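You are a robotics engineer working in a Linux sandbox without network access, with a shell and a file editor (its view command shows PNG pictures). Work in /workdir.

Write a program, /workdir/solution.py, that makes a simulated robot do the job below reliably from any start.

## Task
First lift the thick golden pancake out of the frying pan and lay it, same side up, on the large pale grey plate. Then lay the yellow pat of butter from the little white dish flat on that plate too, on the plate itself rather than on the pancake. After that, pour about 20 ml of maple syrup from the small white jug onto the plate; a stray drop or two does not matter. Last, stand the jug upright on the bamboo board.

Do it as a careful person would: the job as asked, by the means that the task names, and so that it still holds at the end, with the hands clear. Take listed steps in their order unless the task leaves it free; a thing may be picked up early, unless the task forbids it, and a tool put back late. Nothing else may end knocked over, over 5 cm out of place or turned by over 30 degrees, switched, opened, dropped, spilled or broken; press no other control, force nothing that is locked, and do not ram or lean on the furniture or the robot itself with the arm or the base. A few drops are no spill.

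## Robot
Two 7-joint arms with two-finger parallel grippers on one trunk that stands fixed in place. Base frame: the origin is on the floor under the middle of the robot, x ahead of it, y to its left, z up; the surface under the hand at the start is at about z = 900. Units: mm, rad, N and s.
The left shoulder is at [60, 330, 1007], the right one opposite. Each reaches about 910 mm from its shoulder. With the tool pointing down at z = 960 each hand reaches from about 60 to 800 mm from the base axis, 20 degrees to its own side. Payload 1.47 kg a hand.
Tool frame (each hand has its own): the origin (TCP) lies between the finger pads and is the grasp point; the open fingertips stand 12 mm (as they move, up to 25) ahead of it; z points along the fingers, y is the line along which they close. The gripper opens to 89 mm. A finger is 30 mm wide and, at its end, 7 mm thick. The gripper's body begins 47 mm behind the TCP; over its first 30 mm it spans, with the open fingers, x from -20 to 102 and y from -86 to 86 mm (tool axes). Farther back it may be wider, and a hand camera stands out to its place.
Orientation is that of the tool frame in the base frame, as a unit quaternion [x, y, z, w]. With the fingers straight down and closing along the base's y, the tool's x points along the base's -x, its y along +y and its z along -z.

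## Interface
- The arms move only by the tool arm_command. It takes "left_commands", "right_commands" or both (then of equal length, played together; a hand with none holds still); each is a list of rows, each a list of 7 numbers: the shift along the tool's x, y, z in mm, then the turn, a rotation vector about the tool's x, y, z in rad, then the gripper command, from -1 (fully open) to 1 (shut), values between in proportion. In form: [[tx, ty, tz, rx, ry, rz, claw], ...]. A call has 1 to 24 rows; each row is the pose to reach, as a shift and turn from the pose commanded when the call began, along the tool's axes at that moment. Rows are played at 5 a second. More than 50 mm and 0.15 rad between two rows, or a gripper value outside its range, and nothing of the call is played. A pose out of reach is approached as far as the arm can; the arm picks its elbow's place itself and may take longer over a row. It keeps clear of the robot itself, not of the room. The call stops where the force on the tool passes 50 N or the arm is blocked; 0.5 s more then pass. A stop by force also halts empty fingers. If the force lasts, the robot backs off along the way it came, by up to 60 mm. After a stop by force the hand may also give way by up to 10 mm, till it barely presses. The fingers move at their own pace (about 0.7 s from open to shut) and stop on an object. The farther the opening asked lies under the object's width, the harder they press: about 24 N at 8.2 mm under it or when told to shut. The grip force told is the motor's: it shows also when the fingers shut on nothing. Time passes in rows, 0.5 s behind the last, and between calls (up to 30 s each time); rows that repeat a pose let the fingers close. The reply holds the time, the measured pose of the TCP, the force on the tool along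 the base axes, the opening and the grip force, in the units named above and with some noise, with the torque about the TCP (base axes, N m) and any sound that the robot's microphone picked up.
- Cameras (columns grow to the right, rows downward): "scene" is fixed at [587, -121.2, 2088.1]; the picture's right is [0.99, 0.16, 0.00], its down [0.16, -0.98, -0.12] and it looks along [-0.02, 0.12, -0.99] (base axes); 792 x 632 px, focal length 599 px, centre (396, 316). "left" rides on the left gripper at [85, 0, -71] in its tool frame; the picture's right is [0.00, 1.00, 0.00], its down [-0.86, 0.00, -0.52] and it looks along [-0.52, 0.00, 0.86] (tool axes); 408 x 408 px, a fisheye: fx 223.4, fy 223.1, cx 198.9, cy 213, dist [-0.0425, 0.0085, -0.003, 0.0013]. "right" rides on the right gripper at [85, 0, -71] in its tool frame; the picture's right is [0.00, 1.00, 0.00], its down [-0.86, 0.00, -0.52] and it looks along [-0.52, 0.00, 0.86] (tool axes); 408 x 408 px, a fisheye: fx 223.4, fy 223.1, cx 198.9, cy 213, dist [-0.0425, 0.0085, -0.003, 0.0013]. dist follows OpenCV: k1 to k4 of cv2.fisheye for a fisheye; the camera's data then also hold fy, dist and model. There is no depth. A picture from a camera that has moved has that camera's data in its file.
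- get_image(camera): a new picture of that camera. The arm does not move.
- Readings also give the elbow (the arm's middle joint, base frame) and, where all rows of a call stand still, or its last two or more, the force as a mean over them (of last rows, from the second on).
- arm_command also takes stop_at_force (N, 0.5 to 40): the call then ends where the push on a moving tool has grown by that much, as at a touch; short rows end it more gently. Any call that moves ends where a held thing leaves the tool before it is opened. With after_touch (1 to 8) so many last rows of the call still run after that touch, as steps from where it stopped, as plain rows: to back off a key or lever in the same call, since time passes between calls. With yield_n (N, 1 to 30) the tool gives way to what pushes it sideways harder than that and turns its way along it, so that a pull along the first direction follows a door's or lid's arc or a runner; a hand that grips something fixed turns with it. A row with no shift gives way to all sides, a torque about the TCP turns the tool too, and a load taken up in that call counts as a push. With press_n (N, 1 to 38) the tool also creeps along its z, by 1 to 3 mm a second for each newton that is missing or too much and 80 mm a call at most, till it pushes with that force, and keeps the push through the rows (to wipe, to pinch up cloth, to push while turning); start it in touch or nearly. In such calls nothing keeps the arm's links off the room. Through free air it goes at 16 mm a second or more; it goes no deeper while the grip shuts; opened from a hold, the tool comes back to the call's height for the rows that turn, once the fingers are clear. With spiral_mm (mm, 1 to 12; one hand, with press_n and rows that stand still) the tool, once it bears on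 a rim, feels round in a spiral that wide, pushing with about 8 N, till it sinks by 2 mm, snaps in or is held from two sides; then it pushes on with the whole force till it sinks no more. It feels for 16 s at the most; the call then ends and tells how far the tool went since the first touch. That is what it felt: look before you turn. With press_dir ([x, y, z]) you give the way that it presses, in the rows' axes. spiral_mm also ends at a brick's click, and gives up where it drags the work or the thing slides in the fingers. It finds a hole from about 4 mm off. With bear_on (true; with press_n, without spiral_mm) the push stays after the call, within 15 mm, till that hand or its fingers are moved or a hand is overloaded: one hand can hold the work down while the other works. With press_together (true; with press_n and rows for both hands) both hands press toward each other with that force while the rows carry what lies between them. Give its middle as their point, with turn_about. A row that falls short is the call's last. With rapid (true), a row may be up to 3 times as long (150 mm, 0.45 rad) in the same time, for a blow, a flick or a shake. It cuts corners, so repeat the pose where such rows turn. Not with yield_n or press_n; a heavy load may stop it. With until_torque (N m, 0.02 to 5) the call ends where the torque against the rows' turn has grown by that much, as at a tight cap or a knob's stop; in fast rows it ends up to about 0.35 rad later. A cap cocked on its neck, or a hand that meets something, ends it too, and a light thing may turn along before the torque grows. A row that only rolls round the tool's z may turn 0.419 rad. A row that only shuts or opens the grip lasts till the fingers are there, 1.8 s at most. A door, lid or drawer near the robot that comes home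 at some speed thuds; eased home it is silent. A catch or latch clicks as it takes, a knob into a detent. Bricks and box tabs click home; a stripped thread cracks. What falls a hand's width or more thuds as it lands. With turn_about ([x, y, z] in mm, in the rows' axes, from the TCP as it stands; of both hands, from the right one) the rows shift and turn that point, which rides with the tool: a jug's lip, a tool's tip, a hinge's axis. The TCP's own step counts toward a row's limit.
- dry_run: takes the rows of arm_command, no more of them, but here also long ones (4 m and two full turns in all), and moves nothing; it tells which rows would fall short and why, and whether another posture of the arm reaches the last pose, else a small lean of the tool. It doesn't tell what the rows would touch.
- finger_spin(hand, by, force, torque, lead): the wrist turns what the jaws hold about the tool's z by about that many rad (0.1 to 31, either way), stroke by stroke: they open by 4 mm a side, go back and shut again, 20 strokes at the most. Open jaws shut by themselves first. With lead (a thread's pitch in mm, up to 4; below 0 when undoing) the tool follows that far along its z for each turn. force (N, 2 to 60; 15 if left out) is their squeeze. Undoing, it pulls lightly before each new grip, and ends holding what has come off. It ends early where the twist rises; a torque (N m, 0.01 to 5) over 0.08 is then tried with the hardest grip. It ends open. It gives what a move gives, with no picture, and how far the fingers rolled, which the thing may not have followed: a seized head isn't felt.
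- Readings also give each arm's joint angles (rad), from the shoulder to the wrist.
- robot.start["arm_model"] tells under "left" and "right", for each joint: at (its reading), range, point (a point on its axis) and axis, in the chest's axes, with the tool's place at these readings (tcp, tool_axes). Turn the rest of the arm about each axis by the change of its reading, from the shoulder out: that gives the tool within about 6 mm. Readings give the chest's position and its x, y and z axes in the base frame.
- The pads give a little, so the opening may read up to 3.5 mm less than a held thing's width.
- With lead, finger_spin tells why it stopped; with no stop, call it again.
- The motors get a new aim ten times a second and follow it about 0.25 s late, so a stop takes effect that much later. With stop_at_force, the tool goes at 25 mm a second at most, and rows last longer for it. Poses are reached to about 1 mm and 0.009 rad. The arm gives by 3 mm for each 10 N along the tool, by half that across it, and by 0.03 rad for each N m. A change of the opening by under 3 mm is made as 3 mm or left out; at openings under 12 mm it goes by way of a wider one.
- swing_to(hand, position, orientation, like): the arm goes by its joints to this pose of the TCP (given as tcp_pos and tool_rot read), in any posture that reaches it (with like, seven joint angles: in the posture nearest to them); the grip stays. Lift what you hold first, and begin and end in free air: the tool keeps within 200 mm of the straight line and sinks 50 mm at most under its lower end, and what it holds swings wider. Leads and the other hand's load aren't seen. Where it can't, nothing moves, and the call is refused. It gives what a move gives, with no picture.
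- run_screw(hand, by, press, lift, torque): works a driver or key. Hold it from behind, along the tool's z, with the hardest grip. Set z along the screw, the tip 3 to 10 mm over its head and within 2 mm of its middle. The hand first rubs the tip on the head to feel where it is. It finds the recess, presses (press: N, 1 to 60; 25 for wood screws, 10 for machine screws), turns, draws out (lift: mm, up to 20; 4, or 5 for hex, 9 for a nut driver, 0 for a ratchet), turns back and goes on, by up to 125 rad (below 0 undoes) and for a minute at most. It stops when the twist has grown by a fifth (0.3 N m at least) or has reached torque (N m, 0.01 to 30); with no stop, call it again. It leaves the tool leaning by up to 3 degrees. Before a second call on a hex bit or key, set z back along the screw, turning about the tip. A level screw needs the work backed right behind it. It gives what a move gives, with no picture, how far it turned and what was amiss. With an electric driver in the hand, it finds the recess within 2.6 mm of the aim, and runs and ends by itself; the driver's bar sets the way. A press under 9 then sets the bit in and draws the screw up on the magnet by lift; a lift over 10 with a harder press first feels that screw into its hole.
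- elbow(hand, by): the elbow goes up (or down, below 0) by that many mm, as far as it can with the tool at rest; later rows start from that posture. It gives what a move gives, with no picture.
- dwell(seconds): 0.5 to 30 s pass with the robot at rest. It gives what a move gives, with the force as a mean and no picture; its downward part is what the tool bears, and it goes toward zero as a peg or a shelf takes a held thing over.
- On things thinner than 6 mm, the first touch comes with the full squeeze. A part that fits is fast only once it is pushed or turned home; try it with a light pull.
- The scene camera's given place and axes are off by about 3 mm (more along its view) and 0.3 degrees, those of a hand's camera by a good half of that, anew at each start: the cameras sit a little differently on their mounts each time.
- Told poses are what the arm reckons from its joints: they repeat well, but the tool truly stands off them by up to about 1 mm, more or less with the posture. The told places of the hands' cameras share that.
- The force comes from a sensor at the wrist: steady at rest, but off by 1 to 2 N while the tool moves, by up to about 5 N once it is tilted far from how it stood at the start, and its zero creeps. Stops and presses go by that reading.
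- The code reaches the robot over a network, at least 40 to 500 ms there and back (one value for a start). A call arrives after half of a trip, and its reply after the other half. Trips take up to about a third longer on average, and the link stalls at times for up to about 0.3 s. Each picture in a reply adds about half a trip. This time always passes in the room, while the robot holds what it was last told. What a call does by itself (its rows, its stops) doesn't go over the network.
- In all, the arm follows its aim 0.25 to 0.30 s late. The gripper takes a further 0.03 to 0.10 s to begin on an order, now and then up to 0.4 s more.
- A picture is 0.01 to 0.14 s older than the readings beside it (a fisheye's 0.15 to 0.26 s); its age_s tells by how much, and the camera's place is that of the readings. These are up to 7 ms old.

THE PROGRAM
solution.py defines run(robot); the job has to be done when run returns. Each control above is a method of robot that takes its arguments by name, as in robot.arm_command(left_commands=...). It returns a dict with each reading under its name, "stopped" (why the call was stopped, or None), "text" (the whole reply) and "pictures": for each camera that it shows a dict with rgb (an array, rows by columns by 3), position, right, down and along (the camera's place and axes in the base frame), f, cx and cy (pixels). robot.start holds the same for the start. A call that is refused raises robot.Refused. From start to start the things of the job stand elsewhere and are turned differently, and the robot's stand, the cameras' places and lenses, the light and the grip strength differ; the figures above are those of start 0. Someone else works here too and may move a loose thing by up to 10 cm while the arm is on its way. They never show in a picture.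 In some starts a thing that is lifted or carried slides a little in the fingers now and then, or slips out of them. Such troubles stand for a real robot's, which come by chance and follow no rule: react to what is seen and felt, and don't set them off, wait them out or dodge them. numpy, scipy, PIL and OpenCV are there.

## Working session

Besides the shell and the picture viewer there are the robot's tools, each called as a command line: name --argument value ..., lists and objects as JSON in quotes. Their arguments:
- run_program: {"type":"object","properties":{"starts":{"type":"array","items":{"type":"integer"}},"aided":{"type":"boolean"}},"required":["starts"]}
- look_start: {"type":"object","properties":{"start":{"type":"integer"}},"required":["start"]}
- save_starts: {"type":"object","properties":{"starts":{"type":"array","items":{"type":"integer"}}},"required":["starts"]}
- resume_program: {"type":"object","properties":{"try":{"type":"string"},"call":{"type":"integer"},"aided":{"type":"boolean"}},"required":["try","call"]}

Start 0 reads:
clock: 0.0
left_tcp_pos: [259.7, 187.9, 1297.6]
left_tool_rot: [0.0, 1.0, 0.0, 0.0]
left_force: [0.0, 0.0, 0.0]
left_ft_torque: [0.0, 0.0, 0.0]
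left_finger_gap: 88.8
left_grasp_force: 0.1
left_joint angles: [0.974, -0.454, -0.182, 1.44, -0.094, 2.149, -2.382]
left_elbow: [22.1, 403.0, 1293.0]
right_tcp_pos: [391.6, -3.0, 1168.8]
right_tool_rot: [0.0, 1.0, 0.0, 0.0]
right_force: [0.0, 0.0, 0.0]
right_ft_torque: [0.0, 0.0, 0.0]
right_finger_gap: 88.8
right_grasp_force: 0.1
right_joint angles: [0.712, 0.021, 0.068, 1.435, -0.002, 1.688, -2.361]
right_elbow: [102.1, -288.9, 1299.0]
chest position: [-0.0, 0.2, 1007.1]
chest axes: [[1.0, -0.0002, 0.0], [0.0002, 1.0, 0.0], [0.0, 0.0, 1.0]]
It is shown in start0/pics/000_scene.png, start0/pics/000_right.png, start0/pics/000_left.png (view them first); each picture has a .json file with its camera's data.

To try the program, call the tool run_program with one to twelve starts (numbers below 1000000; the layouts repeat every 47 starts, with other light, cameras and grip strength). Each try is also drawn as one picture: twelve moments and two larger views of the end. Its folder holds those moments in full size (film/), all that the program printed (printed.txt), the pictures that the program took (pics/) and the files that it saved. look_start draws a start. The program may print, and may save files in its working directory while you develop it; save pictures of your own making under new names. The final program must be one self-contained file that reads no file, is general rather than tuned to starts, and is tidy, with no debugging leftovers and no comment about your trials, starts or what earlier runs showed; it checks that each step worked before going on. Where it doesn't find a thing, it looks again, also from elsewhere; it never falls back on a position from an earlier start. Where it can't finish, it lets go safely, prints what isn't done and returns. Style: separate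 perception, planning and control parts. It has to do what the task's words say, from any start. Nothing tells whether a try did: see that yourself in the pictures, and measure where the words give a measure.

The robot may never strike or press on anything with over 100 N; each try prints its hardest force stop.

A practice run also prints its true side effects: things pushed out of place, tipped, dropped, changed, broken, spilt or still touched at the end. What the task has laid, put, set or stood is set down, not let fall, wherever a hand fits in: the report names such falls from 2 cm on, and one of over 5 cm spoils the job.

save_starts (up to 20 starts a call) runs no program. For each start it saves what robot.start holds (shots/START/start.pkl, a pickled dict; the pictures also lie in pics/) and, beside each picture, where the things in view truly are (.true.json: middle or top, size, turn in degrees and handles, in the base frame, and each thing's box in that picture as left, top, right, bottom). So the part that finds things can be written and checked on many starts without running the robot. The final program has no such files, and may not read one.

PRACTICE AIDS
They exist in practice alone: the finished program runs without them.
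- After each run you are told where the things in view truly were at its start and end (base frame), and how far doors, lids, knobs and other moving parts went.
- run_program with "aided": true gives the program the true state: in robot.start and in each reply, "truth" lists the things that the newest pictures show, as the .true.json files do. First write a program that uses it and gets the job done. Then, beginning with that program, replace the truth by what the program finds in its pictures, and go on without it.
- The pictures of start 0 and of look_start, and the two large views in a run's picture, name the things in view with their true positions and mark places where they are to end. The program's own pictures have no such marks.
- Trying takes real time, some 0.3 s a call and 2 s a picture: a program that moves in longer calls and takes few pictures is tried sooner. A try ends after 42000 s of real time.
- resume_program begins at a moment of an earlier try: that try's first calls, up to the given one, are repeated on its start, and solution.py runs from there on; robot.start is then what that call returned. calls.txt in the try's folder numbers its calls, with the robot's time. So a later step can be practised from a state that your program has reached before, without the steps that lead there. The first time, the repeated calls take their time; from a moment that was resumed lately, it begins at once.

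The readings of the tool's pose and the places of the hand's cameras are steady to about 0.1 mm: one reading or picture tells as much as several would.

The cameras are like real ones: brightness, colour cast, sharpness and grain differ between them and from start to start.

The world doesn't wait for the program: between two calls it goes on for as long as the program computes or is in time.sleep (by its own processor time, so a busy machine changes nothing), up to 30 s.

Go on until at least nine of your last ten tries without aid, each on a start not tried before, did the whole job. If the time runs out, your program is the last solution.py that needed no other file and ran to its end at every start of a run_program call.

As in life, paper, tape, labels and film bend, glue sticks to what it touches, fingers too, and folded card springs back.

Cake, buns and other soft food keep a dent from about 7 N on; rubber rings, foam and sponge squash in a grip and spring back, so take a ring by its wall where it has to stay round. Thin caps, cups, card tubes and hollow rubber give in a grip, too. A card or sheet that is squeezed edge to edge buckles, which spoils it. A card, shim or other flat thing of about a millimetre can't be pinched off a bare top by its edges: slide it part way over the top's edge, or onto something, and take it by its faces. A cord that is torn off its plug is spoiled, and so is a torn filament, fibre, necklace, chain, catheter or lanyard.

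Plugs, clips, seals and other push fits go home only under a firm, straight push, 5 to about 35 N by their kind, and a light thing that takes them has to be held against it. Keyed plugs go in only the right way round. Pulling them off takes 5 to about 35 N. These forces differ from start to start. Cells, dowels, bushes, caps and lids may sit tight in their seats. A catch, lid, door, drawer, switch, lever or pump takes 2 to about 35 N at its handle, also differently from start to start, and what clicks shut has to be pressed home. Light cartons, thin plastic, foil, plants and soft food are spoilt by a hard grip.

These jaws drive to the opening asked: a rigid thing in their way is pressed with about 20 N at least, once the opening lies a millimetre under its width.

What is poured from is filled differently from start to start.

```bash
cd /workdir; ls -laR . | head -50; cat start0/pics/*.json; nproc; free -g; python3 -V; pip list 2>/dev/null
```

```text
.:
total 16
drwxr-xr-x  4 agent agent 4096 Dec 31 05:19 .
drwxr-xr-x 22 root  root  4096 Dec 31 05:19 ..
drwxr-xr-x  2 agent agent 4096 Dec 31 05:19 pics
drwxr-xr-x  3 agent agent 4096 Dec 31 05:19 start0

./pics:
total 8
drwxr-xr-x 2 agent agent 4096 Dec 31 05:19 .
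drwxr-xr-x 4 agent agent 4096 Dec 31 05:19 ..

./start0:
total 12
drwxr-xr-x 3 agent agent 4096 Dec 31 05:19 .
drwxr-xr-x 4 agent agent 4096 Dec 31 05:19 ..
drwxr-xr-x 2 agent agent 4096 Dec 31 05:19 pics

./start0/pics:
total 1400
drwxr-xr-x 2 agent agent   4096 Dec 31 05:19 .
drwxr-xr-x 3 agent agent   4096 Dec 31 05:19 ..
-rw-r--r-- 1 agent agent    270 Jan  1  1970 000_left.json
-rw-r--r-- 1 agent agent 226942 Jan  1  1970 000_left.png
-rw-r--r-- 1 agent agent    269 Jan  1  1970 000_right.json
-rw-r--r-- 1 agent agent 285781 Jan  1  1970 000_right.png
-rw-r--r-- 1 agent agent    195 Jan  1  1970 000_scene.json
-rw-r--r-- 1 agent agent 894160 Jan  1  1970 000_scene.png
{"position": [174.3, 187.2, 1367.9], "right": [-0.0021, 1.0, -0.0002], "down": [0.8551, 0.0019, 0.5185], "along": [0.5185, 0.0009, -0.8551], "f": 223.4, "cx": 198.9, "cy": 213.0, "fy": 223.1, "dist": [-0.0425, 0.0085, -0.003, 0.0013], "model": "fisheye", "age_s": 0.186}{"position": [306.5, -2.8, 1238.9], "right": [-0.0016, 1.0, -0.0008], "down": [0.8552, 0.0017, 0.5184], "along": [0.5184, 0.0001, -0.8552], "f": 223.4, "cx": 198.9, "cy": 213.0, "fy": 223.1, "dist": [-0.0425, 0.0085, -0.003, 0.0013], "model": "fisheye", "age_s": 0.247}{"position": [587.0, -121.2, 2088.1], "right": [0.9876, 0.157, 0.0], "down": [0.1558, -0.9801, -0.1228], "along": [-0.0193, 0.1212, -0.9924], "f": 599.0, "cx": 396.0, "cy": 316.0, "age_s": 0.098}2
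               total        used        free      shared  buff/cache   available
Mem:               3           0           3           0           0           3
Swap:              0           0           0
Python 3.13.15
```

View /workdir/start0/pics/000_scene.png

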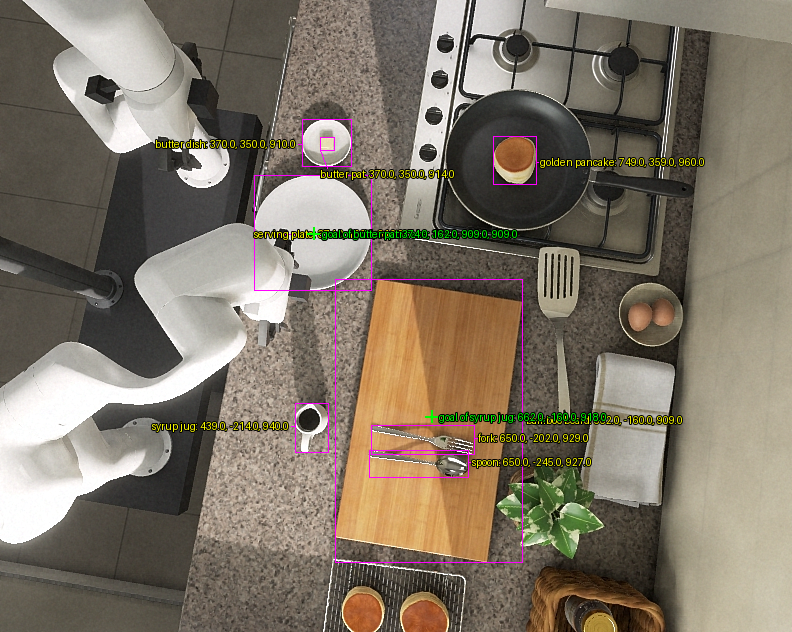

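View /workdir/start0/pics/000_right.png

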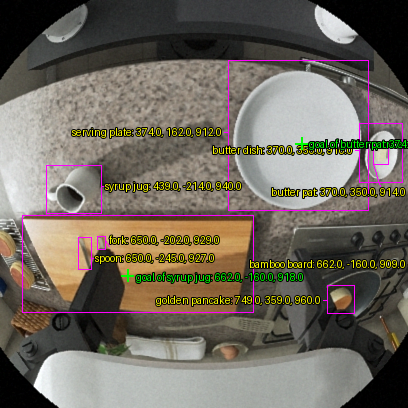

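View /workdir/start0/pics/000_left.png

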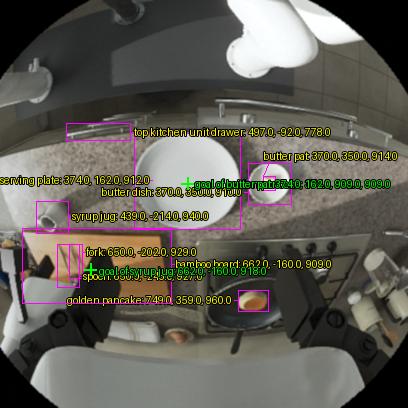

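save_starts --starts '[0,1,2,3,4,5,6,7,8,9,10,11,12,13,14,15,16,17,18,19]'

```text
shots/0: start.pkl, pics/000_scene.true.json, pics/000_right.true.json, pics/000_left.true.json
shots/1: start.pkl, pics/000_scene.true.json, pics/000_right.true.json, pics/000_left.true.json
shots/2: start.pkl, pics/000_scene.true.json, pics/000_right.true.json, pics/000_left.true.json
shots/3: start.pkl, pics/000_scene.true.json, pics/000_right.true.json, pics/000_left.true.json
shots/4: start.pkl, pics/000_scene.true.json, pics/000_right.true.json, pics/000_left.true.json
shots/5: start.pkl, pics/000_scene.true.json, pics/000_right.true.json, pics/000_left.true.json
shots/6: start.pkl, pics/000_scene.true.json, pics/000_right.true.json, pics/000_left.true.json
shots/7: start.pkl, pics/000_scene.true.json, pics/000_right.true.json, pics/000_left.true.json
shots/8: start.pkl, pics/000_scene.true.json, pics/000_right.true.json, pics/000_left.true.json
shots/9: start.pkl, pics/000_scene.true.json, pics/000_right.true.json, pics/000_left.true.json
shots/10: start.pkl, pics/000_scene.true.json, pics/000_right.true.json, pics/000_left.true.json
shots/11: start.pkl, pics/000_scene.true.json, pics/000_right.true.json, pics/000_left.true.json
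shots/12: start.pkl, pics/000_scene.true.json, pics/000_right.true.json, pics/000_left.true.json
shots/13: start.pkl, pics/000_scene.true.json, pics/000_right.true.json, pics/000_left.true.json
shots/14: start.pkl, pics/000_scene.true.json, pics/000_right.true.json, pics/000_left.true.json
shots/15: start.pkl, pics/000_scene.true.json, pics/000_right.true.json, pics/000_left.true.json
shots/16: start.pkl, pics/000_scene.true.json, pics/000_right.true.json, pics/000_left.true.json
shots/17: start.pkl, pics/000_scene.true.json, pics/000_right.true.json, pics/000_left.true.json
shots/18: start.pkl, pics/000_scene.true.json, pics/000_right.true.json, pics/000_left.true.json
shots/19: start.pkl, pics/000_scene.true.json, pics/000_right.true.json, pics/000_left.true.json
```

```bash
cd /workdir; ls shots shots/0 shots/0/pics; cat shots/0/pics/*scene*.true.json; python3 -c "
import pickle,cv2,scipy,numpy
print(cv2.__version__,scipy.__version__,numpy.__version__)
d=pickle.load(open('shots/0/start.pkl','rb'))
for k,v in d.items():
    if k!='pictures': print(k,':',v)
for k,v in d['pictures'].items(): print(k,{a:(b if a!='rgb' else b.shape) for a,b in v.items()})
"
```

```text
shots:
0
1
10
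11
12
13
14
15
16
17
18
19
2
3
4
5
6
7
8
9

shots/0:
pics
start.pkl

shots/0/pics:
000_left.json
000_left.png
000_left.true.json
000_right.json
000_right.png
000_right.true.json
000_scene.json
000_scene.png
000_scene.true.json
{"time_s": 0.0, "things": [{"name": "golden pancake", "centre": [749.0, 359.0, 960.0], "corners": [[783.0, 386.0, 950.0], [735.0, 399.0, 950.0], [709.0, 342.0, 972.0], [771.0, 317.0, 950.0]], "top_z": 977.0, "box": [493, 136, 536, 184]}, {"name": "serving plate", "centre": [374.0, 162.0, 912.0], "size": [234.0, 234.0, 25.0], "yaw": 180.0, "tilt": 0, "foot_top_z": [900.0, 925.0], "box": [254, 175, 371, 290]}, {"name": "butter pat", "centre": [370.0, 350.0, 914.0], "corners": [[384.0, 340.0, 914.0], [382.0, 362.0, 914.0], [356.0, 359.0, 914.0], [358.0, 338.0, 914.0]], "top_z": 919.0, "box": [320, 137, 334, 150]}, {"name": "syrup jug", "centre": [439.0, -214.0, 940.0], "size": [92.0, 60.0, 80.0], "yaw": -90.0, "tilt": 0, "foot_top_z": [900.0, 980.0], "handles": [[439.0, -256.0, 951.0]], "box": [295, 403, 328, 452]}, {"name": "bamboo board", "top": [662.0, -160.0, 918.0], "size": [480.0, 270.0], "yaw": -90.0}, {"name": "bamboo board", "centre": [662.0, -160.0, 909.0], "size": [500.0, 290.0, 18.0], "yaw": -90.0, "tilt": 0, "foot_top_z": [900.0, 918.0], "box": [335, 279, 522, 562]}, {"name": "top kitchen unit drawer", "centre": [497.0, -92.0, 778.0], "handles": [[252.0, -92.0, 796.0]], "moves": "slides", "axis": [-1.0, 0.0, 0.0], "now": 0.0, "shut_open": [0.0, 475.0]}, {"name": "fork", "centre": [650.0, -202.0, 929.0], "size": [195.0, 25.0, 22.0], "yaw": -2.0, "tilt": 0, "foot_top_z": [918.0, 940.0], "handles": [[623.0, -201.0, 925.0]], "box": [371, 425, 474, 454]}, {"name": "butter dish", "centre": [370.0, 350.0, 910.0], "size": [100.0, 98.0, 20.0], "yaw":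 -90.0, "tilt": 0, "foot_top_z": [900.0, 920.0], "box": [302, 119, 351, 166]}, {"name": "spoon", "centre": [650.0, -245.0, 927.0], "size": [189.0, 39.0, 18.0], "yaw": 1.0, "tilt": 0, "foot_top_z": [918.0, 936.0], "handles": [[624.0, -246.0, 926.0]], "box": [369, 450, 468, 477]}]}4.12.0 1.16.1 2.3.5
stopped : None
text : clock: 0.0
left_tcp_pos: [259.7, 187.9, 1297.6]
left_tool_rot: [0.0, 1.0, 0.0, 0.0]
left_force: [0.0, 0.0, 0.0]
left_ft_torque: [0.0, 0.0, 0.0]
left_finger_gap: 88.8
left_grasp_force: 0.1
left_joint angles: [0.974, -0.454, -0.182, 1.44, -0.094, 2.149, -2.382]
left_elbow: [22.1, 403.0, 1293.0]
right_tcp_pos: [391.6, -3.0, 1168.8]
right_tool_rot: [0.0, 1.0, 0.0, 0.0]
right_force: [0.0, 0.0, 0.0]
right_ft_torque: [0.0, 0.0, 0.0]
right_finger_gap: 88.8
right_grasp_force: 0.1
right_joint angles: [0.712, 0.021, 0.068, 1.435, -0.002, 1.688, -2.361]
right_elbow: [102.1, -288.9, 1299.0]
chest position: [-0.0, 0.2, 1007.1]
chest axes: [[1.0, -0.0002, 0.0], [0.0002, 1.0, 0.0], [0.0, 0.0, 1.0]]
clock : 0.0
left_tcp_pos : [259.7, 187.9, 1297.6]
left_tool_rot : [0.0, 1.0, 0.0, 0.0]
left_force : [0.0, 0.0, 0.0]
left_ft_torque : [0.0, 0.0, 0.0]
left_finger_gap : 88.8
left_grasp_force : 0.1
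left_joint angles : [0.974, -0.454, -0.182, 1.44, -0.094, 2.149, -2.382]
left_elbow : [22.1, 403.0, 1293.0]
right_tcp_pos : [391.6, -3.0, 1168.8]
right_tool_rot : [0.0, 1.0, 0.0, 0.0]
right_force : [0.0, 0.0, 0.0]
right_ft_torque : [0.0, 0.0, 0.0]
right_finger_gap : 88.8
right_grasp_force : 0.1
right_joint angles : [0.712, 0.021, 0.068, 1.435, -0.002, 1.688, -2.361]
right_elbow : [102.1, -288.9, 1299.0]
chest position : [-0.0, 0.2, 1007.1]
chest axes : [[1.0, -0.0002, 0.0], [0.0002, 1.0, 0.0], [0.0, 0.0, 1.0]]
arm_model : {'left': {'at': [0.97354, -0.45448, -0.18151, 1.43955, -0.09495, 2.1478, -2.38307], 'range': [[-3.05433, 3.05433], [-2.02458, 2.05949], [-3.05433, 3.05433], [-0.05236, 3.15905], [-3.05433, 3.05433], [-1.65806, 3.10669], [-3.05433, 3.05433]], 'point': [[60.0, 330.0, 0.0], [60.0, 330.0, 0.0], [-12.3, 436.4, 263.2], [21.6, 403.3, 285.9], [204.4, 240.3, 537.5], [204.4, 240.3, 537.5], [259.6, 188.0, 440.5]], 'axis': [[0.0, 0.0, -1.0], [0.8269, 0.5624, 0.0], [0.2469, -0.363, -0.8985], [0.7221, 0.6872, -0.0793], [-0.6083, 0.5762, -0.5458], [0.6876, 0.7261, 0.0002], [-0.0003, 0.0, 1.0]], 'slides': [False, False, False, False, False, False, False], 'tcp': [259.7, 188.0, 290.7], 'tool_axes': [[-1.0, -0.0004, -0.0003], [-0.0004, 1.0, 0.0], [0.0003, 0.0, -1.0]]}, 'right': {'at': [0.71244, 0.02042, 0.06737, 1.43431, -0.00175, 1.68721, -2.36178], 'range': [[-3.05433, 3.05433], [-2.02458, 2.05949], [-3.05433, 3.05433], [-0.05236, 3.15905], [-3.05433, 3.05433], [-1.65806, 3.10669], [-3.05433, 3.05433]], 'point': [[60.0, -330.0, 0.0], [60.0, -330.0, 0.0], [64.5, -326.1, 292.9], [101.8, -289.2, 291.9], [337.4, -56.4, 408.5], [337.4, -56.4, 408.5], [391.5, -3.0, 311.5]], 'axis': [[0.0, 0.0, 1.0], [-0.6537, 0.7567, 0.0], [0.0155, 0.0134, 0.9998], [-0.7032, 0.711, 0.0014],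 [0.7063, 0.6984, 0.1159], [-0.7031, 0.7111, -0.0004], [0.0, -0.0005, -1.0]], 'slides': [False, False, False, False, False, False, False], 'tcp': [391.5, -3.1, 161.7], 'tool_axes': [[-1.0, 0.0001, 0.0], [0.0001, 1.0, -0.0005], [0.0, -0.0005, -1.0]]}}
scene {'position': array([ 587. , -121.2, 2088.1]), 'right': array([0.9876, 0.157 , 0.    ]), 'down': array([ 0.1558, -0.9801, -0.1228]), 'along': array([-0.0193,  0.1212, -0.9924]), 'f': 599.0, 'cx': 396.0, 'cy': 316.0, 'age_s': 0.098, 'rgb': (632, 792, 3)}
right {'position': array([ 306.5,   -2.8, 1238.9]), 'right': array([-1.6e-03,  1.0e+00, -8.0e-04]), 'down': array([0.8552, 0.0017, 0.5184]), 'along': array([ 5.184e-01,  1.000e-04, -8.552e-01]), 'f': 223.4, 'cx': 198.9, 'cy': 213.0, 'fy': 223.1, 'dist': array([-0.0425,  0.0085, -0.003 ,  0.0013]), 'model': 'fisheye', 'age_s': 0.247, 'rgb': (408, 408, 3)}
left {'position': array([ 174.3,  187.2, 1367.9]), 'right': array([-2.1e-03,  1.0e+00, -2.0e-04]), 'down': array([0.8551, 0.0019, 0.5185]), 'along': array([ 0.5185,  0.0009, -0.8551]), 'f': 223.4, 'cx': 198.9, 'cy': 213.0, 'fy': 223.1, 'dist': array([-0.0425,  0.0085, -0.003 ,  0.0013]), 'model': 'fisheye', 'age_s': 0.186, 'rgb': (408, 408, 3)}
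```

save_starts --starts '[20,21,22,23,24,25,26,27,28,29,30,31,32,33,34]'

```text
shots/20: start.pkl, pics/000_scene.true.json, pics/000_right.true.json, pics/000_left.true.json
shots/21: start.pkl, pics/000_scene.true.json, pics/000_right.true.json, pics/000_left.true.json
shots/22: start.pkl, pics/000_scene.true.json, pics/000_right.true.json, pics/000_left.true.json
shots/23: start.pkl, pics/000_scene.true.json, pics/000_right.true.json, pics/000_left.true.json
shots/24: start.pkl, pics/000_scene.true.json, pics/000_right.true.json, pics/000_left.true.json
shots/25: start.pkl, pics/000_scene.true.json, pics/000_right.true.json, pics/000_left.true.json
shots/26: start.pkl, pics/000_scene.true.json, pics/000_right.true.json, pics/000_left.true.json
shots/27: start.pkl, pics/000_scene.true.json, pics/000_right.true.json, pics/000_left.true.json
shots/28: start.pkl, pics/000_scene.true.json, pics/000_right.true.json, pics/000_left.true.json
shots/29: start.pkl, pics/000_scene.true.json, pics/000_right.true.json, pics/000_left.true.json
shots/30: start.pkl, pics/000_scene.true.json, pics/000_right.true.json, pics/000_left.true.json
shots/31: start.pkl, pics/000_scene.true.json, pics/000_right.true.json, pics/000_left.true.json
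shots/32: start.pkl, pics/000_scene.true.json, pics/000_right.true.json, pics/000_left.true.json
shots/33: start.pkl, pics/000_scene.true.json, pics/000_right.true.json, pics/000_left.true.json
shots/34: start.pkl, pics/000_scene.true.json, pics/000_right.true.json, pics/000_left.true.json
```

```bash
cd /workdir; mkdir -p dev; cat > dev/mont.py <<'E'
import sys,cv2,numpy as np
def mont(files,out,cols=3,scale=1.0,labels=None):
    ims=[]
    for i,f in enumerate(files):
        im=cv2.imread(f) if isinstance(f,str) else f
        if scale!=1: im=cv2.resize(im,None,fx=scale,fy=scale,interpolation=cv2.INTER_AREA if scale<1 else cv2.INTER_CUBIC)
        im=im.copy()
        l=labels[i] if labels else (f[-28:] if isinstance(f,str) else str(i))
        cv2.putText(im,str(l),(4,14),0,0.45,(0,255,0),1)
        ims.append(im)
    h=max(i.shape[0] for i in ims);w=max(i.shape[1] for i in ims)
    rows=(len(ims)+cols-1)//cols
    M=np.zeros((rows*h,cols*w,3),np.uint8)
    for i,im in enumerate(ims):
        M[i//cols*h:i//cols*h+im.shape[0],i%cols*w:i%cols*w+im.shape[1]]=im
    cv2.imwrite(out,M)
if __name__=='__main__':
    mont(sys.argv[4:],sys.argv[1],int(sys.argv[2]),float(sys.argv[3]))
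E
python3 dev/mont.py /tmp/m.png 3 0.8 shots/{1,2,3,4,5,6,7,8,9}/pics/000_scene.png
python3 - <<'E'
import json,pickle
for s in range(35):
    T={}
    for c in ['scene','left','right']:
        for t in json.load(open(f'shots/{s}/pics/000_{c}.true.json'))['things']:
            T.setdefault(t['name'],{}).update(t)
    d=pickle.load(open(f'shots/{s}/start.pkl','rb'))
    o=f'{s} '
    for n in ['golden pancake','serving plate','butter pat','syrup jug','bamboo board']:
        t=T.get(n)
        if not t: o+=f'{n} NONE ';continue
        o+=f"{n.split()[1][:4]} {[int(x) for x in t['centre']]} {[int(x) for x in t['size']] if 'size' in t else t['top_z']} {t.get('yaw','')}| "
    print(o,[k for k in T if k not in ['golden pancake','serving plate','butter pat','syrup jug','bamboo board','fork','spoon','butter dish','top kitchen unit drawer']])
E
```

```text
0 panc [749, 359, 960] 977.0 | plat [374, 162, 912] [234, 234, 25] 180.0| pat [370, 350, 914] 919.0 | jug [439, -214, 940] [92, 60, 80] -90.0| boar [662, -160, 909] [500, 290, 18] -90.0|  []Traceback (most recent call last):
  File "<stdin>", line 12, in <module>
KeyError: 'centre'
```

View /tmp/m.png

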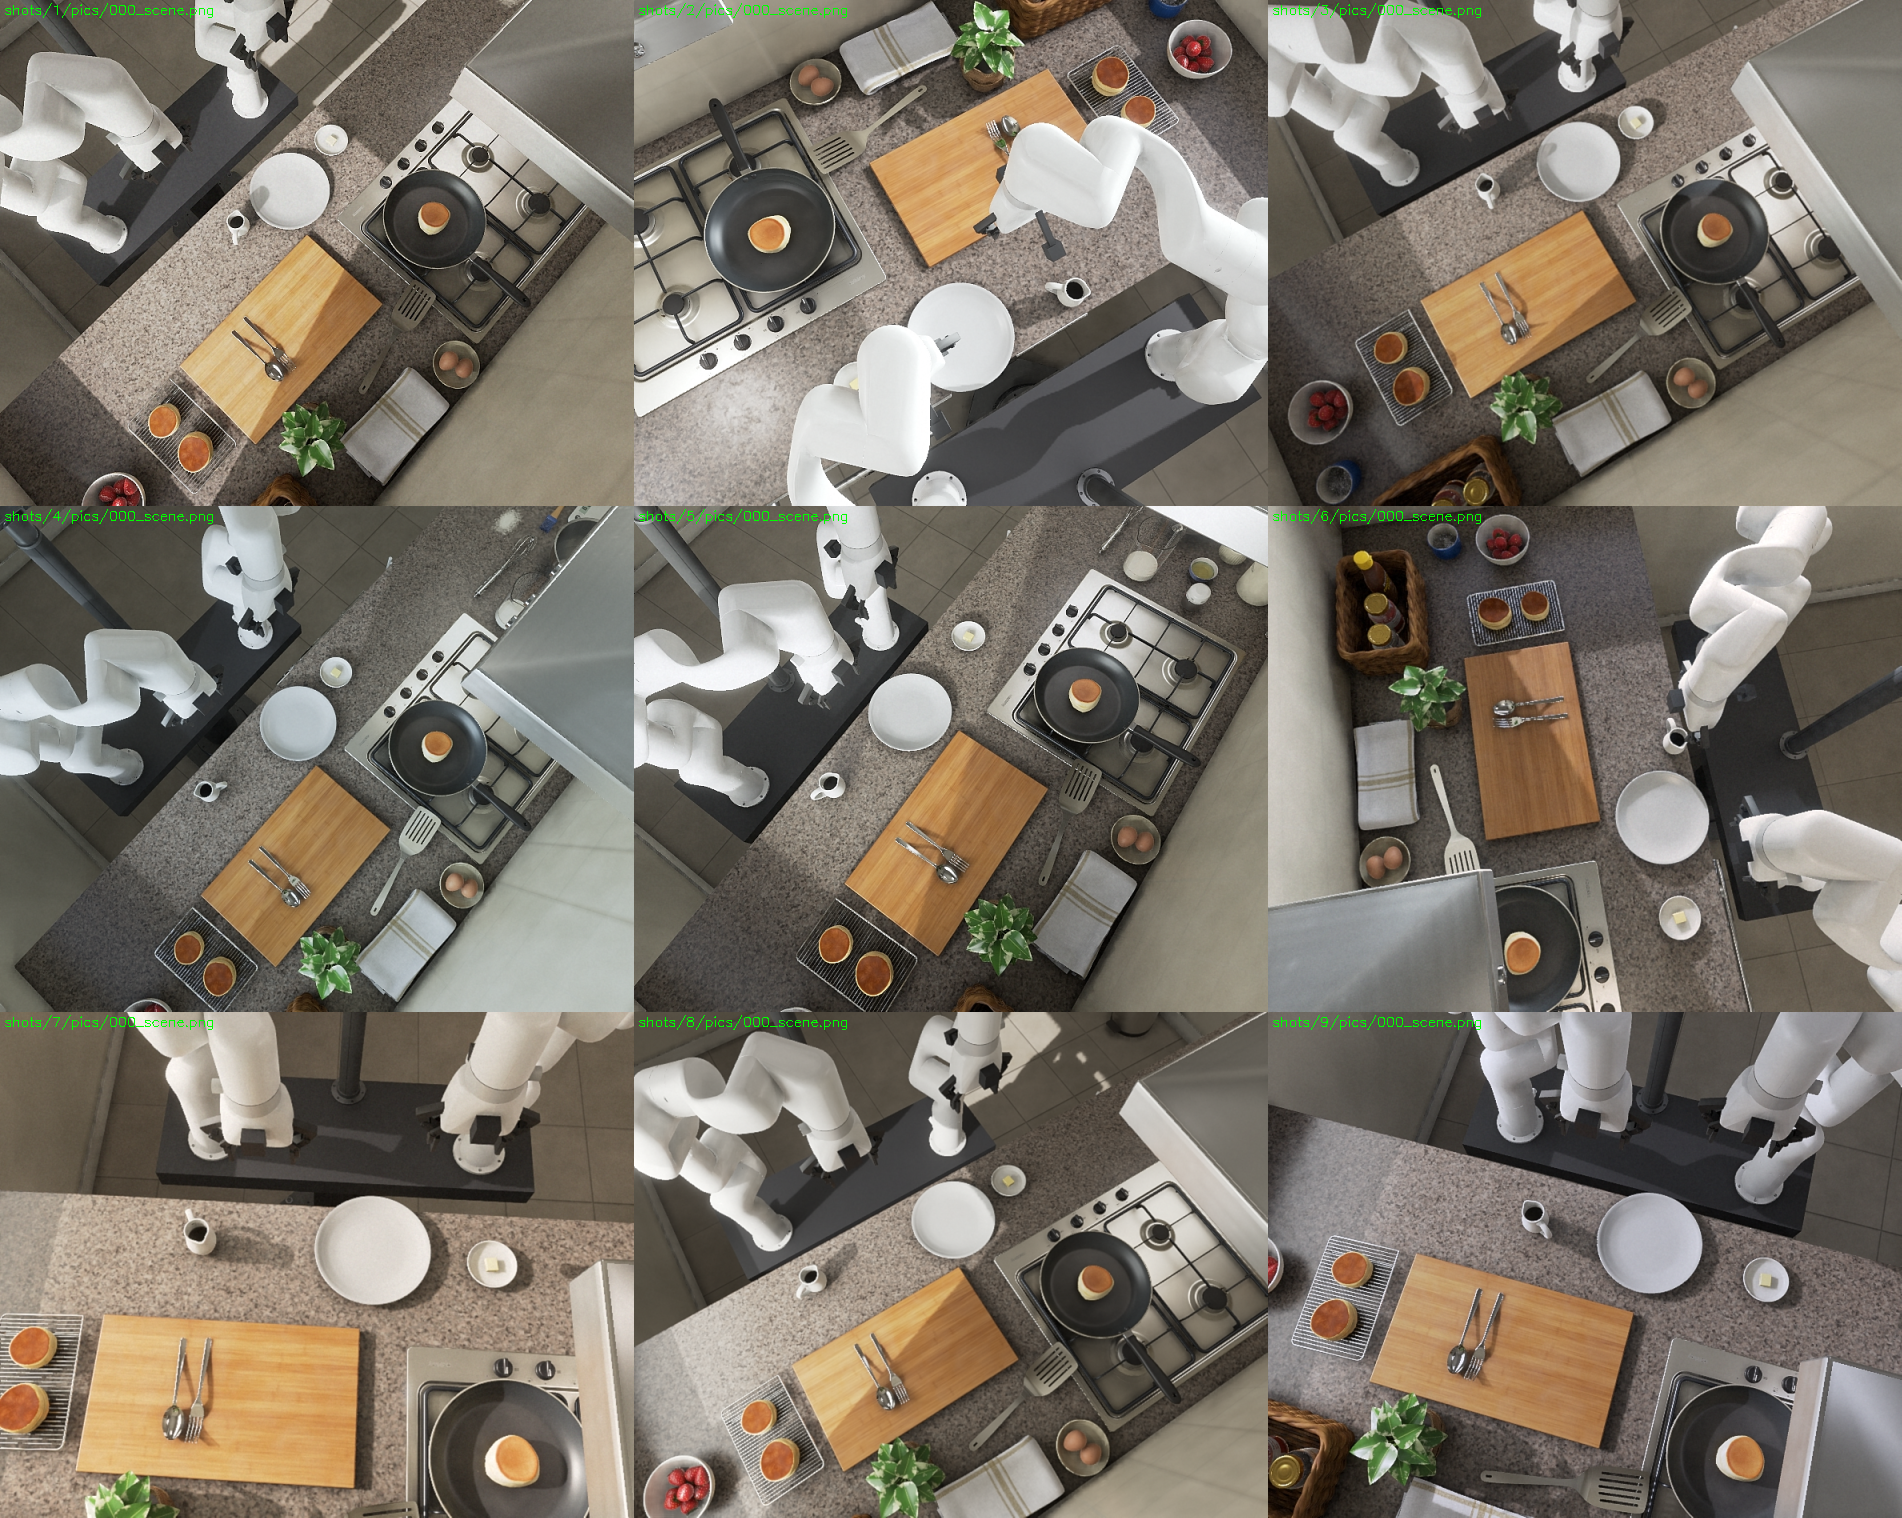

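```bash
cd /workdir; cat > dev/truth.py <<'E'
import json,pickle
def truth(s):
    T={}
    for c in ['scene','left','right']:
        for t in json.load(open(f'/workdir/shots/{s}/pics/000_{c}.true.json'))['things']:
            T.setdefault(t['name'],{}).update(t)
    return T
def start(s): return pickle.load(open(f'/workdir/shots/{s}/start.pkl','rb'))
E
cd dev; python3 - <<'E'
from truth import *
for s in range(35):
    T=truth(s)
    o=f'{s} '
    for n in ['golden pancake','serving plate','butter pat','syrup jug','bamboo board']:
        t=T.get(n)
        if not t: o+=f'{n} NONE ';continue
        o+=f"{n.split()[1][:4]} {[int(x) for x in t.get('centre',t.get('top'))]} {[int(x) for x in t['size']] if 'size' in t else t['top_z']} {t.get('yaw','')}| "
    print(o,[k for k in T if k not in ['golden pancake','serving plate','butter pat','syrup jug','bamboo board','fork','spoon','butter dish','top kitchen unit drawer']])
for s in range(12):
    T=truth(s);d=start(s)
    print(s,d['left_tcp_pos'],d['left_tool_rot'],d['right_tcp_pos'],d['right_tool_rot'],d['chest position'],d['pictures']['scene']['position'],d['pictures']['scene']['f'],d['pictures']['left']['f'],d['pictures']['left']['rgb'].shape)
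    print('  ',T['butter pat'],T['butter dish'].get('centre'),T['golden pancake'])
E
```

```text
0 panc [749, 359, 960] 977.0 | plat [374, 162, 912] [234, 234, 25] 180.0| pat [370, 350, 914] 919.0 | jug [439, -214, 940] [92, 60, 80] -90.0| boar [662, -160, 909] [500, 290, 18] -90.0|  []
1 panc [799, 359, 960] 977.0 | plat [440, 150, 912] [234, 234, 25] -90.0| pat [420, 350, 914] 919.0 | jug [420, -37, 940] [92, 60, 80] -50.0| boar [712, -160, 918] [480, 270] -90.0|  []
2 panc [749, 359, 960] 977.0 | plat [350, 107, 912] [234, 234, 25] 177.0| pat [370, 350, 914] 919.0 | jug [318, -138, 940] [92, 60, 80] 47.0| boar [662, -160, 909] [500, 290, 18] -90.0|  ['front right knob']
3 panc [749, 359, 960] 977.0 | plat [390, 150, 912] [234, 234, 25] -90.0| pat [370, 350, 914] 919.0 | jug [356, -111, 940] [92, 60, 80] -16.0| boar [662, -160, 918] [480, 270] -90.0|  ['oven temperature dial', 'front right knob', 'back right knob']
4 panc [799, 359, 960] 977.0 | plat [440, 150, 912] [234, 234, 25] -90.0| pat [420, 350, 914] 919.0 | jug [391, -166, 940] [92, 60, 80] 63.0| boar [712, -160, 918] [480, 270] -90.0|  []
5 panc [749, 409, 960] 977.0 | plat [374, 106, 912] [234, 234, 25] 0.0| pat [370, 400, 914] 919.0 | jug [338, -198, 940] [92, 60, 80] -108.0| boar [662, -110, 918] [480, 270] -90.0|  []
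6 panc [749, 409, 960] 977.0 | plat [362, 156, 912] [234, 234, 25] -93.0| pat [370, 400, 914] 919.0 | jug [294, -39, 940] [92, 60, 80] -84.0| boar [662, -110, 918] [480, 270] -90.0|  []
7 panc [799, 309, 960] 977.0 | plat [402, 60, 912] [234, 234, 25] -88.0| pat [420, 300, 914] 919.0 | jug [393, -293, 940] [92, 60, 80] -151.0| boar [712, -210, 918] [480, 270] -90.0|  []
8 panc [749, 359, 960] 977.0 | plat [390, 150, 912] [234, 234, 25] -90.0| pat [370, 350, 914] 919.0 | jug [360, -273, 940] [92, 60, 80] -62.0| boar [662, -160, 918] [480, 270] -90.0|  ['oven temperature dial']
9 panc [749, 359, 960] 977.0 | plat [355, 84, 912] [234, 234, 25] 89.0| pat [370, 350, 914] 919.0 | jug [384, -164, 940] [92, 60, 80] 52.0| boar [662, -160, 918] [480, 270] -90.0|  []
10 panc [749, 359, 960] 977.0 | plat [390, 150, 912] [234, 234, 25] -90.0| pat [370, 350, 914] 919.0 | jug [422, -169, 940] [92, 60, 80] 125.0| boar [662, -160, 909] [500, 290, 18] -90.0|  ['front right knob', 'back right knob', 'oven temperature dial', 'back left knob']
11 panc [849, 359, 960] 977.0 | plat [481, 95, 912] [234, 234, 25] 91.0| pat [470, 350, 914] 919.0 | jug [531, -207, 940] [92, 60, 80] -165.0| boar [762, -160, 918] [480, 270] -90.0|  ['oven temperature dial']
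12 panc [749, 309, 960] 977.0 | plat [390, 100, 912] [234, 234, 25] -90.0| pat [370, 300, 914] 919.0 | jug [345, -119, 940] [92, 60, 80] -45.0| boar [662, -210, 909] [500, 290, 18] -90.0|  ['front right knob', 'oven temperature dial', 'back right knob']
13 panc [749, 409, 960] 977.0 | plat [390, 200, 912] [234, 234, 25] -90.0| pat [370, 400, 914] 919.0 | jug [323, 9, 940] [92, 60, 80] -12.0| boar [662, -110, 909] [500, 290, 18] -90.0|  []
14 panc [799, 359, 960] 977.0 | plat [440, 150, 912] [234, 234, 25] -90.0| pat [420, 350, 914] 919.0 | jug [405, -261, 940] [92, 60, 80] 20.0| boar [712, -160, 918] [480, 270] -90.0|  []
15 panc [749, 359, 960] 977.0 | plat [390, 150, 912] [234, 234, 25] -90.0| pat [370, 350, 914] 919.0 | jug [342, -80, 940] [92, 60, 80] 6.0| boar [662, -160, 909] [500, 290, 18] -90.0|  []
16 panc [799, 359, 960] 977.0 | plat [440, 150, 912] [234, 234, 25] -90.0| pat [420, 350, 914] 919.0 | jug [455, -231, 940] [92, 60, 80] 92.0| boar [712, -160, 918] [480, 270] -90.0|  []
17 panc [749, 359, 960] 977.0 | plat [358, 144, 912] [234, 234, 25] 78.0| pat [370, 350, 914] 919.0 | jug [300, -183, 940] [92, 60, 80] -144.0| boar [662, -160, 909] [500, 290, 18] -90.0|  []
18 panc [749, 409, 960] 977.0 | plat [363, 202, 912] [234, 234, 25] 89.0| pat [370, 400, 914] 919.0 | jug [385, -72, 940] [92, 60, 80] 133.0| boar [662, -110, 918] [480, 270] -90.0|  []
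19 panc [749, 309, 960] 977.0 | plat [390, 100, 912] [234, 234, 25] -90.0| pat [370, 300, 914] 919.0 | jug [329, -95, 940] [92, 60, 80] -47.0| boar [662, -210, 918] [480, 270] -90.0|  ['front right knob']
20 panc [749, 309, 960] 977.0 | plat [390, 100, 912] [234, 234, 25] -90.0| pat [370, 300, 914] 919.0 | jug [340, -165, 940] [92, 60, 80] -32.0| boar [662, -210, 909] [500, 290, 18] -90.0|  ['front right knob', 'oven temperature dial', 'back right knob']
21 panc [749, 409, 960] 977.0 | plat [359, 177, 912] [234, 234, 25] -8.0| pat [370, 400, 914] 919.0 | jug [360, -214, 940] [92, 60, 80] 174.0| boar [662, -110, 918] [480, 270] -90.0|  ['front right knob', 'oven temperature dial', 'back right knob']
22 panc [799, 359, 960] 977.0 | plat [414, 134, 912] [234, 234, 25] 176.0| pat [420, 350, 914] 919.0 | jug [380, -125, 940] [92, 60, 80] -10.0| boar [712, -160, 918] [480, 270] -90.0|  []
23 panc [749, 309, 960] 977.0 | plat [350, 103, 912] [234, 234, 25] -6.0| pat [370, 300, 914] 919.0 | jug [353, -185, 940] [92, 60, 80] -144.0| boar [662, -210, 909] [500, 290, 18] -90.0|  []
24 panc [749, 409, 960] 977.0 | plat [359, 135, 912] [234, 234, 25] -80.0| pat [370, 400, 914] 919.0 | jug [430, -105, 940] [92, 60, 80] 53.0| boar [662, -110, 918] [480, 270] -90.0|  []
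25 panc [799, 359, 960] 977.0 | plat [440, 150, 912] [234, 234, 25] -90.0| pat [420, 350, 914] 919.0 | jug [499, -152, 940] [92, 60, 80] 29.0| boar [712, -160, 909] [500, 290, 18] -90.0|  ['oven temperature dial', 'front right knob']
26 panc [749, 309, 960] 977.0 | plat [375, 90, 912] [234, 234, 25] 3.0| pat [370, 300, 914] 919.0 | jug [382, -240, 940] [92, 60, 80] 156.0| boar [662, -210, 918] [480, 270] -90.0|  ['front right knob']
27 panc [799, 309, 960] 977.0 | plat [440, 100, 912] [234, 234, 25] -90.0| pat [420, 300, 914] 919.0 | jug [385, -125, 940] [92, 60, 80] -24.0| boar [712, -210, 918] [480, 270] -90.0|  []
28 panc [749, 409, 960] 977.0 | plat [367, 153, 912] [234, 234, 25] -83.0| pat [370, 400, 914] 919.0 | jug [316, -202, 940] [92, 60, 80] -162.0| boar [662, -110, 909] [500, 290, 18] -90.0|  []
29 panc [749, 359, 960] 977.0 | plat [390, 150, 912] [234, 234, 25] -90.0| pat [370, 350, 914] 919.0 | jug [371, -68, 940] [92, 60, 80] 88.0| boar [662, -160, 918] [480, 270] -90.0|  ['front right knob', 'back right knob', 'oven temperature dial']
30 panc [749, 409, 960] 977.0 | plat [350, 143, 912] [234, 234, 25] -172.0| pat [370, 400, 914] 919.0 | jug [340, -168, 940] [92, 60, 80] -120.0| boar [662, -110, 909] [500, 290, 18] -90.0|  ['oven temperature dial']
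31 panc [749, 359, 960] 977.0 | plat [347, 128, 912] [234, 234, 25] -93.0| pat [370, 350, 914] 919.0 | jug [419, -296, 940] [92, 60, 80] -118.0| boar [662, -160, 918] [480, 270] -90.0|  []
32 panc [749, 409, 960] 977.0 | plat [390, 200, 912] [234, 234, 25] -90.0| pat [370, 400, 914] 919.0 | jug [376, 28, 940] [92, 60, 80] -165.0| boar [662, -110, 909] [500, 290, 18] -90.0|  ['back right knob', 'front right knob', 'back left knob', 'front left knob']
33 panc [749, 309, 960] 977.0 | plat [364, 82, 912] [234, 234, 25] -2.0| pat [370, 300, 914] 919.0 | jug [403, -332, 940] [92, 60, 80] -10.0| boar [662, -210, 918] [480, 270] -90.0|  ['front right knob']
34 panc [749, 309, 960] 977.0 | plat [382, 68, 912] [234, 234, 25] 1.0| pat [370, 300, 914] 919.0 | jug [362, -241, 940] [92, 60, 80] -32.0| boar [662, -210, 909] [500, 290, 18] -90.0|  ['front right knob', 'back right knob', 'oven temperature dial']
0 [259.7, 187.9, 1297.6] [0.0, 1.0, 0.0, 0.0] [391.6, -3.0, 1168.8] [0.0, 1.0, 0.0, 0.0] [-0.0, 0.2, 1007.1] [ 587.  -121.2 2088.1] 599.0 223.4 (408, 408, 3)
   {'name': 'butter pat', 'centre': [370.0, 350.0, 914.0], 'corners': [[384.0, 340.0, 914.0], [382.0, 362.0, 914.0], [356.0, 359.0, 914.0], [358.0, 338.0, 914.0]], 'top_z': 919.0, 'box': [373, 145, 388, 164]} [370.0, 350.0, 910.0] {'name': 'golden pancake', 'centre': [749.0, 359.0, 960.0], 'corners': [[783.0, 386.0, 950.0], [735.0, 399.0, 950.0], [709.0, 342.0, 972.0], [771.0, 317.0, 950.0]], 'top_z': 977.0, 'box': [327, 285, 354, 313]}
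1 [284.0, 269.8, 1272.4] [0.0, 1.0, 0.0, 0.0] [316.6, -50.9, 1266.5] [0.001, 1.0, 0.0, 0.0] [-0.0, -0.0, 1006.8] [ 775.   -96.9 2064.2] 512.6 223.4 (408, 408, 3)
   {'name': 'butter pat', 'centre': [420.0, 350.0, 914.0], 'corners': [[434.0, 341.0, 914.0], [432.0, 362.0, 914.0], [406.0, 359.0, 914.0], [408.0, 338.0, 914.0]], 'top_z': 919.0, 'box': [351, 185, 361, 197]} [420.0, 350.0, 910.0] {'name': 'golden pancake', 'centre': [799.0, 359.0, 960.0], 'corners': [[833.0, 387.0, 950.0], [785.0, 399.0, 950.0], [759.0, 342.0, 972.0], [821.0, 318.0, 950.0]], 'top_z': 977.0, 'box': [320, 287, 335, 306]}
2 [326.5, 216.6, 1240.3] [0.0, 1.0, 0.0, 0.0] [458.5, -62.3, 1208.8] [-0.001, 1.0, 0.0, 0.0] [-0.0, 0.1, 1007.1] [ 274.1  175.2 2088.4] 666.2 223.4 (408, 408, 3)
   {'name': 'butter pat', 'centre': [370.0, 350.0, 914.0], 'corners': [[384.0, 340.0, 914.0], [382.0, 362.0, 914.0], [356.0, 359.0, 914.0], [358.0, 338.0, 914.0]], 'top_z': 919.0, 'box': [380, 115, 396, 133]} [370.0, 350.0, 910.0] {'name': 'golden pancake', 'centre': [749.0, 359.0, 960.0], 'corners': [[783.0, 386.0, 950.0], [735.0, 399.0, 950.0], [709.0, 342.0, 972.0], [771.0, 317.0, 950.0]], 'top_z': 977.0, 'box': [338, 253, 371, 285]}
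3 [305.6, 245.0, 1209.0] [0.0, 1.0, 0.0, 0.0] [318.9, -30.8, 1209.6] [0.0, 1.0, 0.0, 0.0] [0.1, 0.0, 1007.0] [ 783.   -57.3 2051.2] 528.6 223.4 (408, 408, 3)
   {'name': 'butter pat', 'centre': [370.0, 350.0, 914.0], 'corners': [[384.0, 340.0, 914.0], [382.0, 362.0, 914.0], [356.0, 359.0, 914.0], [358.0, 338.0, 914.0]], 'top_z': 919.0, 'box': [362, 173, 374, 188]} [370.0, 350.0, 910.0] {'name': 'golden pancake', 'centre': [749.0, 359.0, 960.0], 'corners': [[783.0, 386.0, 950.0], [735.0, 399.0, 950.0], [709.0, 342.0, 972.0], [771.0, 317.0, 950.0]], 'top_z': 977.0, 'box': [320, 290, 344, 314]}
4 [312.7, 235.6, 1287.9] [0.0, 1.0, 0.0, 0.0] [320.4, -13.9, 1243.0] [0.002, 1.0, 0.001, 0.001] [-0.1, 0.0, 1007.0] [ 690.2  -46.1 2093.3] 496.3 223.4 (408, 408, 3)
   {'name': 'butter pat', 'centre': [420.0, 350.0, 914.0], 'corners': [[434.0, 340.0, 914.0], [432.0, 362.0, 914.0], [406.0, 359.0, 914.0], [408.0, 338.0, 914.0]], 'top_z': 919.0, 'box': [346, 185, 357, 199]} [420.0, 350.0, 910.0] {'name': 'golden pancake', 'centre': [799.0, 359.0, 960.0], 'corners': [[833.0, 386.0, 950.0], [785.0, 399.0, 950.0], [759.0, 342.0, 972.0], [821.0, 317.0, 950.0]], 'top_z': 977.0, 'box': [224, 292, 254, 314]}
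5 [263.4, 182.5, 1243.9] [0.0, 1.0, 0.0, 0.0] [319.4, -20.6, 1221.7] [0.001, 1.0, 0.001, -0.001] [-0.0, 0.1, 1006.9] [ 750.3 -219.6 2031.1] 535.7 223.4 (408, 408, 3)
   {'name': 'butter pat', 'centre': [370.0, 400.0, 914.0], 'corners': [[384.0, 390.0, 914.0], [382.0, 412.0, 914.0], [356.0, 409.0, 914.0], [358.0, 388.0, 914.0]], 'top_z': 919.0, 'box': [369, 171, 381, 186]} [370.0, 400.0, 910.0] {'name': 'golden pancake', 'centre': [749.0, 409.0, 960.0], 'corners': [[783.0, 436.0, 950.0], [735.0, 449.0, 950.0], [709.0, 392.0, 972.0], [771.0, 367.0, 950.0]], 'top_z': 977.0, 'box': [323, 285, 351, 311]}
6 [288.3, 265.4, 1255.4] [0.0, 1.0, 0.0, 0.001] [319.6, -11.2, 1201.9] [-0.001, 1.0, -0.001, 0.0] [0.1, -0.1, 1007.1] [ 574.   250.5 2088.4] 578.2 223.4 (408, 408, 3)
   {'name': 'butter pat', 'centre': [370.0, 400.0, 914.0], 'corners': [[384.0, 390.0, 914.0], [382.0, 412.0, 914.0], [356.0, 409.0, 914.0], [358.0, 388.0, 914.0]], 'top_z': 919.0, 'box': [373, 175, 385, 190]} [370.0, 400.0, 910.0] {'name': 'golden pancake', 'centre': [749.0, 409.0, 960.0], 'corners': [[783.0, 436.0, 950.0], [735.0, 449.0, 950.0], [709.0, 392.0, 972.0], [771.0, 367.0, 950.0]], 'top_z': 977.0, 'box': [326, 290, 352, 315]}
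7 [353.8, 168.2, 1262.8] [0.001, 1.0, 0.0, 0.0] [365.1, -141.5, 1221.6] [0.0, 1.0, 0.001, 0.0] [-0.1, 0.1, 1006.8] [ 840.3  -29.1 2049.3] 745.1 223.4 (408, 408, 3)
   {'name': 'butter pat', 'centre': [420.0, 300.0, 914.0], 'corners': [[434.0, 290.0, 914.0], [432.0, 312.0, 914.0], [406.0, 309.0, 914.0], [408.0, 288.0, 914.0]], 'top_z': 919.0, 'box': [375, 174, 386, 188]} [420.0, 300.0, 910.0] {'name': 'golden pancake', 'centre': [799.0, 309.0, 960.0], 'corners': [[833.0, 336.0, 950.0], [785.0, 349.0, 950.0], [759.0, 292.0, 972.0], [821.0, 267.0, 950.0]], 'top_z': 977.0, 'box': [326, 285, 355, 310]}
8 [286.6, 266.6, 1248.0] [0.0, 1.0, 0.0, 0.0] [316.6, -47.5, 1264.8] [0.0, 1.0, 0.0, 0.0] [-0.0, -0.1, 1007.0] [ 808.5 -107.8 2037.8] 538.2 223.4 (408, 408, 3)
   {'name': 'butter pat', 'centre': [370.0, 350.0, 914.0], 'corners': [[384.0, 340.0, 914.0], [382.0, 362.0, 914.0], [356.0, 359.0, 914.0], [358.0, 338.0, 914.0]], 'top_z': 919.0, 'box': [353, 165, 365, 179]} [370.0, 350.0, 910.0] {'name': 'golden pancake', 'centre': [749.0, 359.0, 960.0], 'corners': [[783.0, 386.0, 950.0], [735.0, 399.0, 950.0], [709.0, 342.0, 972.0], [771.0, 317.0, 950.0]], 'top_z': 977.0, 'box': [316, 276, 340, 301]}
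9 [270.4, 171.3, 1292.6] [0.0, 1.0, 0.0, 0.0] [315.8, -60.8, 1281.2] [0.002, 1.0, 0.0, 0.0] [-0.0, -0.2, 1007.0] [ 726.    36.1 2067.8] 671.7 223.4 (408, 408, 3)
   {'name': 'butter pat', 'centre': [370.0, 350.0, 914.0], 'corners': [[384.0, 340.0, 914.0], [382.0, 362.0, 914.0], [356.0, 359.0, 914.0], [358.0, 338.0, 914.0]], 'top_z': 919.0, 'box': [354, 165, 366, 178]} [370.0, 350.0, 910.0] {'name': 'golden pancake', 'centre': [749.0, 359.0, 960.0], 'corners': [[783.0, 386.0, 950.0], [735.0, 399.0, 950.0], [709.0, 342.0, 972.0], [771.0, 317.0, 950.0]], 'top_z': 977.0, 'box': [320, 274, 342, 298]}
10 [337.8, 316.1, 1216.1] [0.0, 1.0, 0.0, 0.0] [391.0, -17.1, 1169.3] [0.0, 1.0, 0.0, 0.0] [-0.1, 0.1, 1007.0] [ 871.2  -48.7 2011.2] 609.1 223.4 (408, 408, 3)
   {'name': 'butter pat', 'centre': [370.0, 350.0, 914.0], 'corners': [[384.0, 341.0, 914.0], [382.0, 362.0, 914.0], [356.0, 359.0, 914.0], [358.0, 338.0, 914.0]], 'top_z': 919.0, 'box': [374, 147, 390, 165]} [370.0, 350.0, 910.0] {'name': 'golden pancake', 'centre': [749.0, 359.0, 960.0], 'corners': [[783.0, 387.0, 950.0], [735.0, 399.0, 950.0], [709.0, 342.0, 972.0], [771.0, 318.0, 950.0]], 'top_z': 977.0, 'box': [320, 284, 355, 314]}
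11 [338.3, 198.3, 1192.3] [0.0, 1.0, 0.0, 0.0] [307.9, -88.8, 1248.2] [0.0, 1.0, 0.0, 0.001] [-0.0, 0.1, 1007.1] [ 514.9   26.3 2097.5] 591.1 223.4 (408, 408, 3)
   {'name': 'butter pat', 'centre': [470.0, 350.0, 914.0], 'corners': [[484.0, 340.0, 914.0], [482.0, 362.0, 914.0], [456.0, 359.0, 914.0], [458.0, 338.0, 914.0]], 'top_z': 919.0, 'box': [357, 208, 367, 218]} [470.0, 350.0, 910.0] {'name': 'golden pancake', 'centre': [849.0, 359.0, 960.0], 'corners': [[883.0, 386.0, 950.0], [835.0, 399.0, 950.0], [809.0, 342.0, 972.0], [871.0, 317.0, 950.0]], 'top_z': 977.0, 'box': [238, 322, 270, 343]}
```

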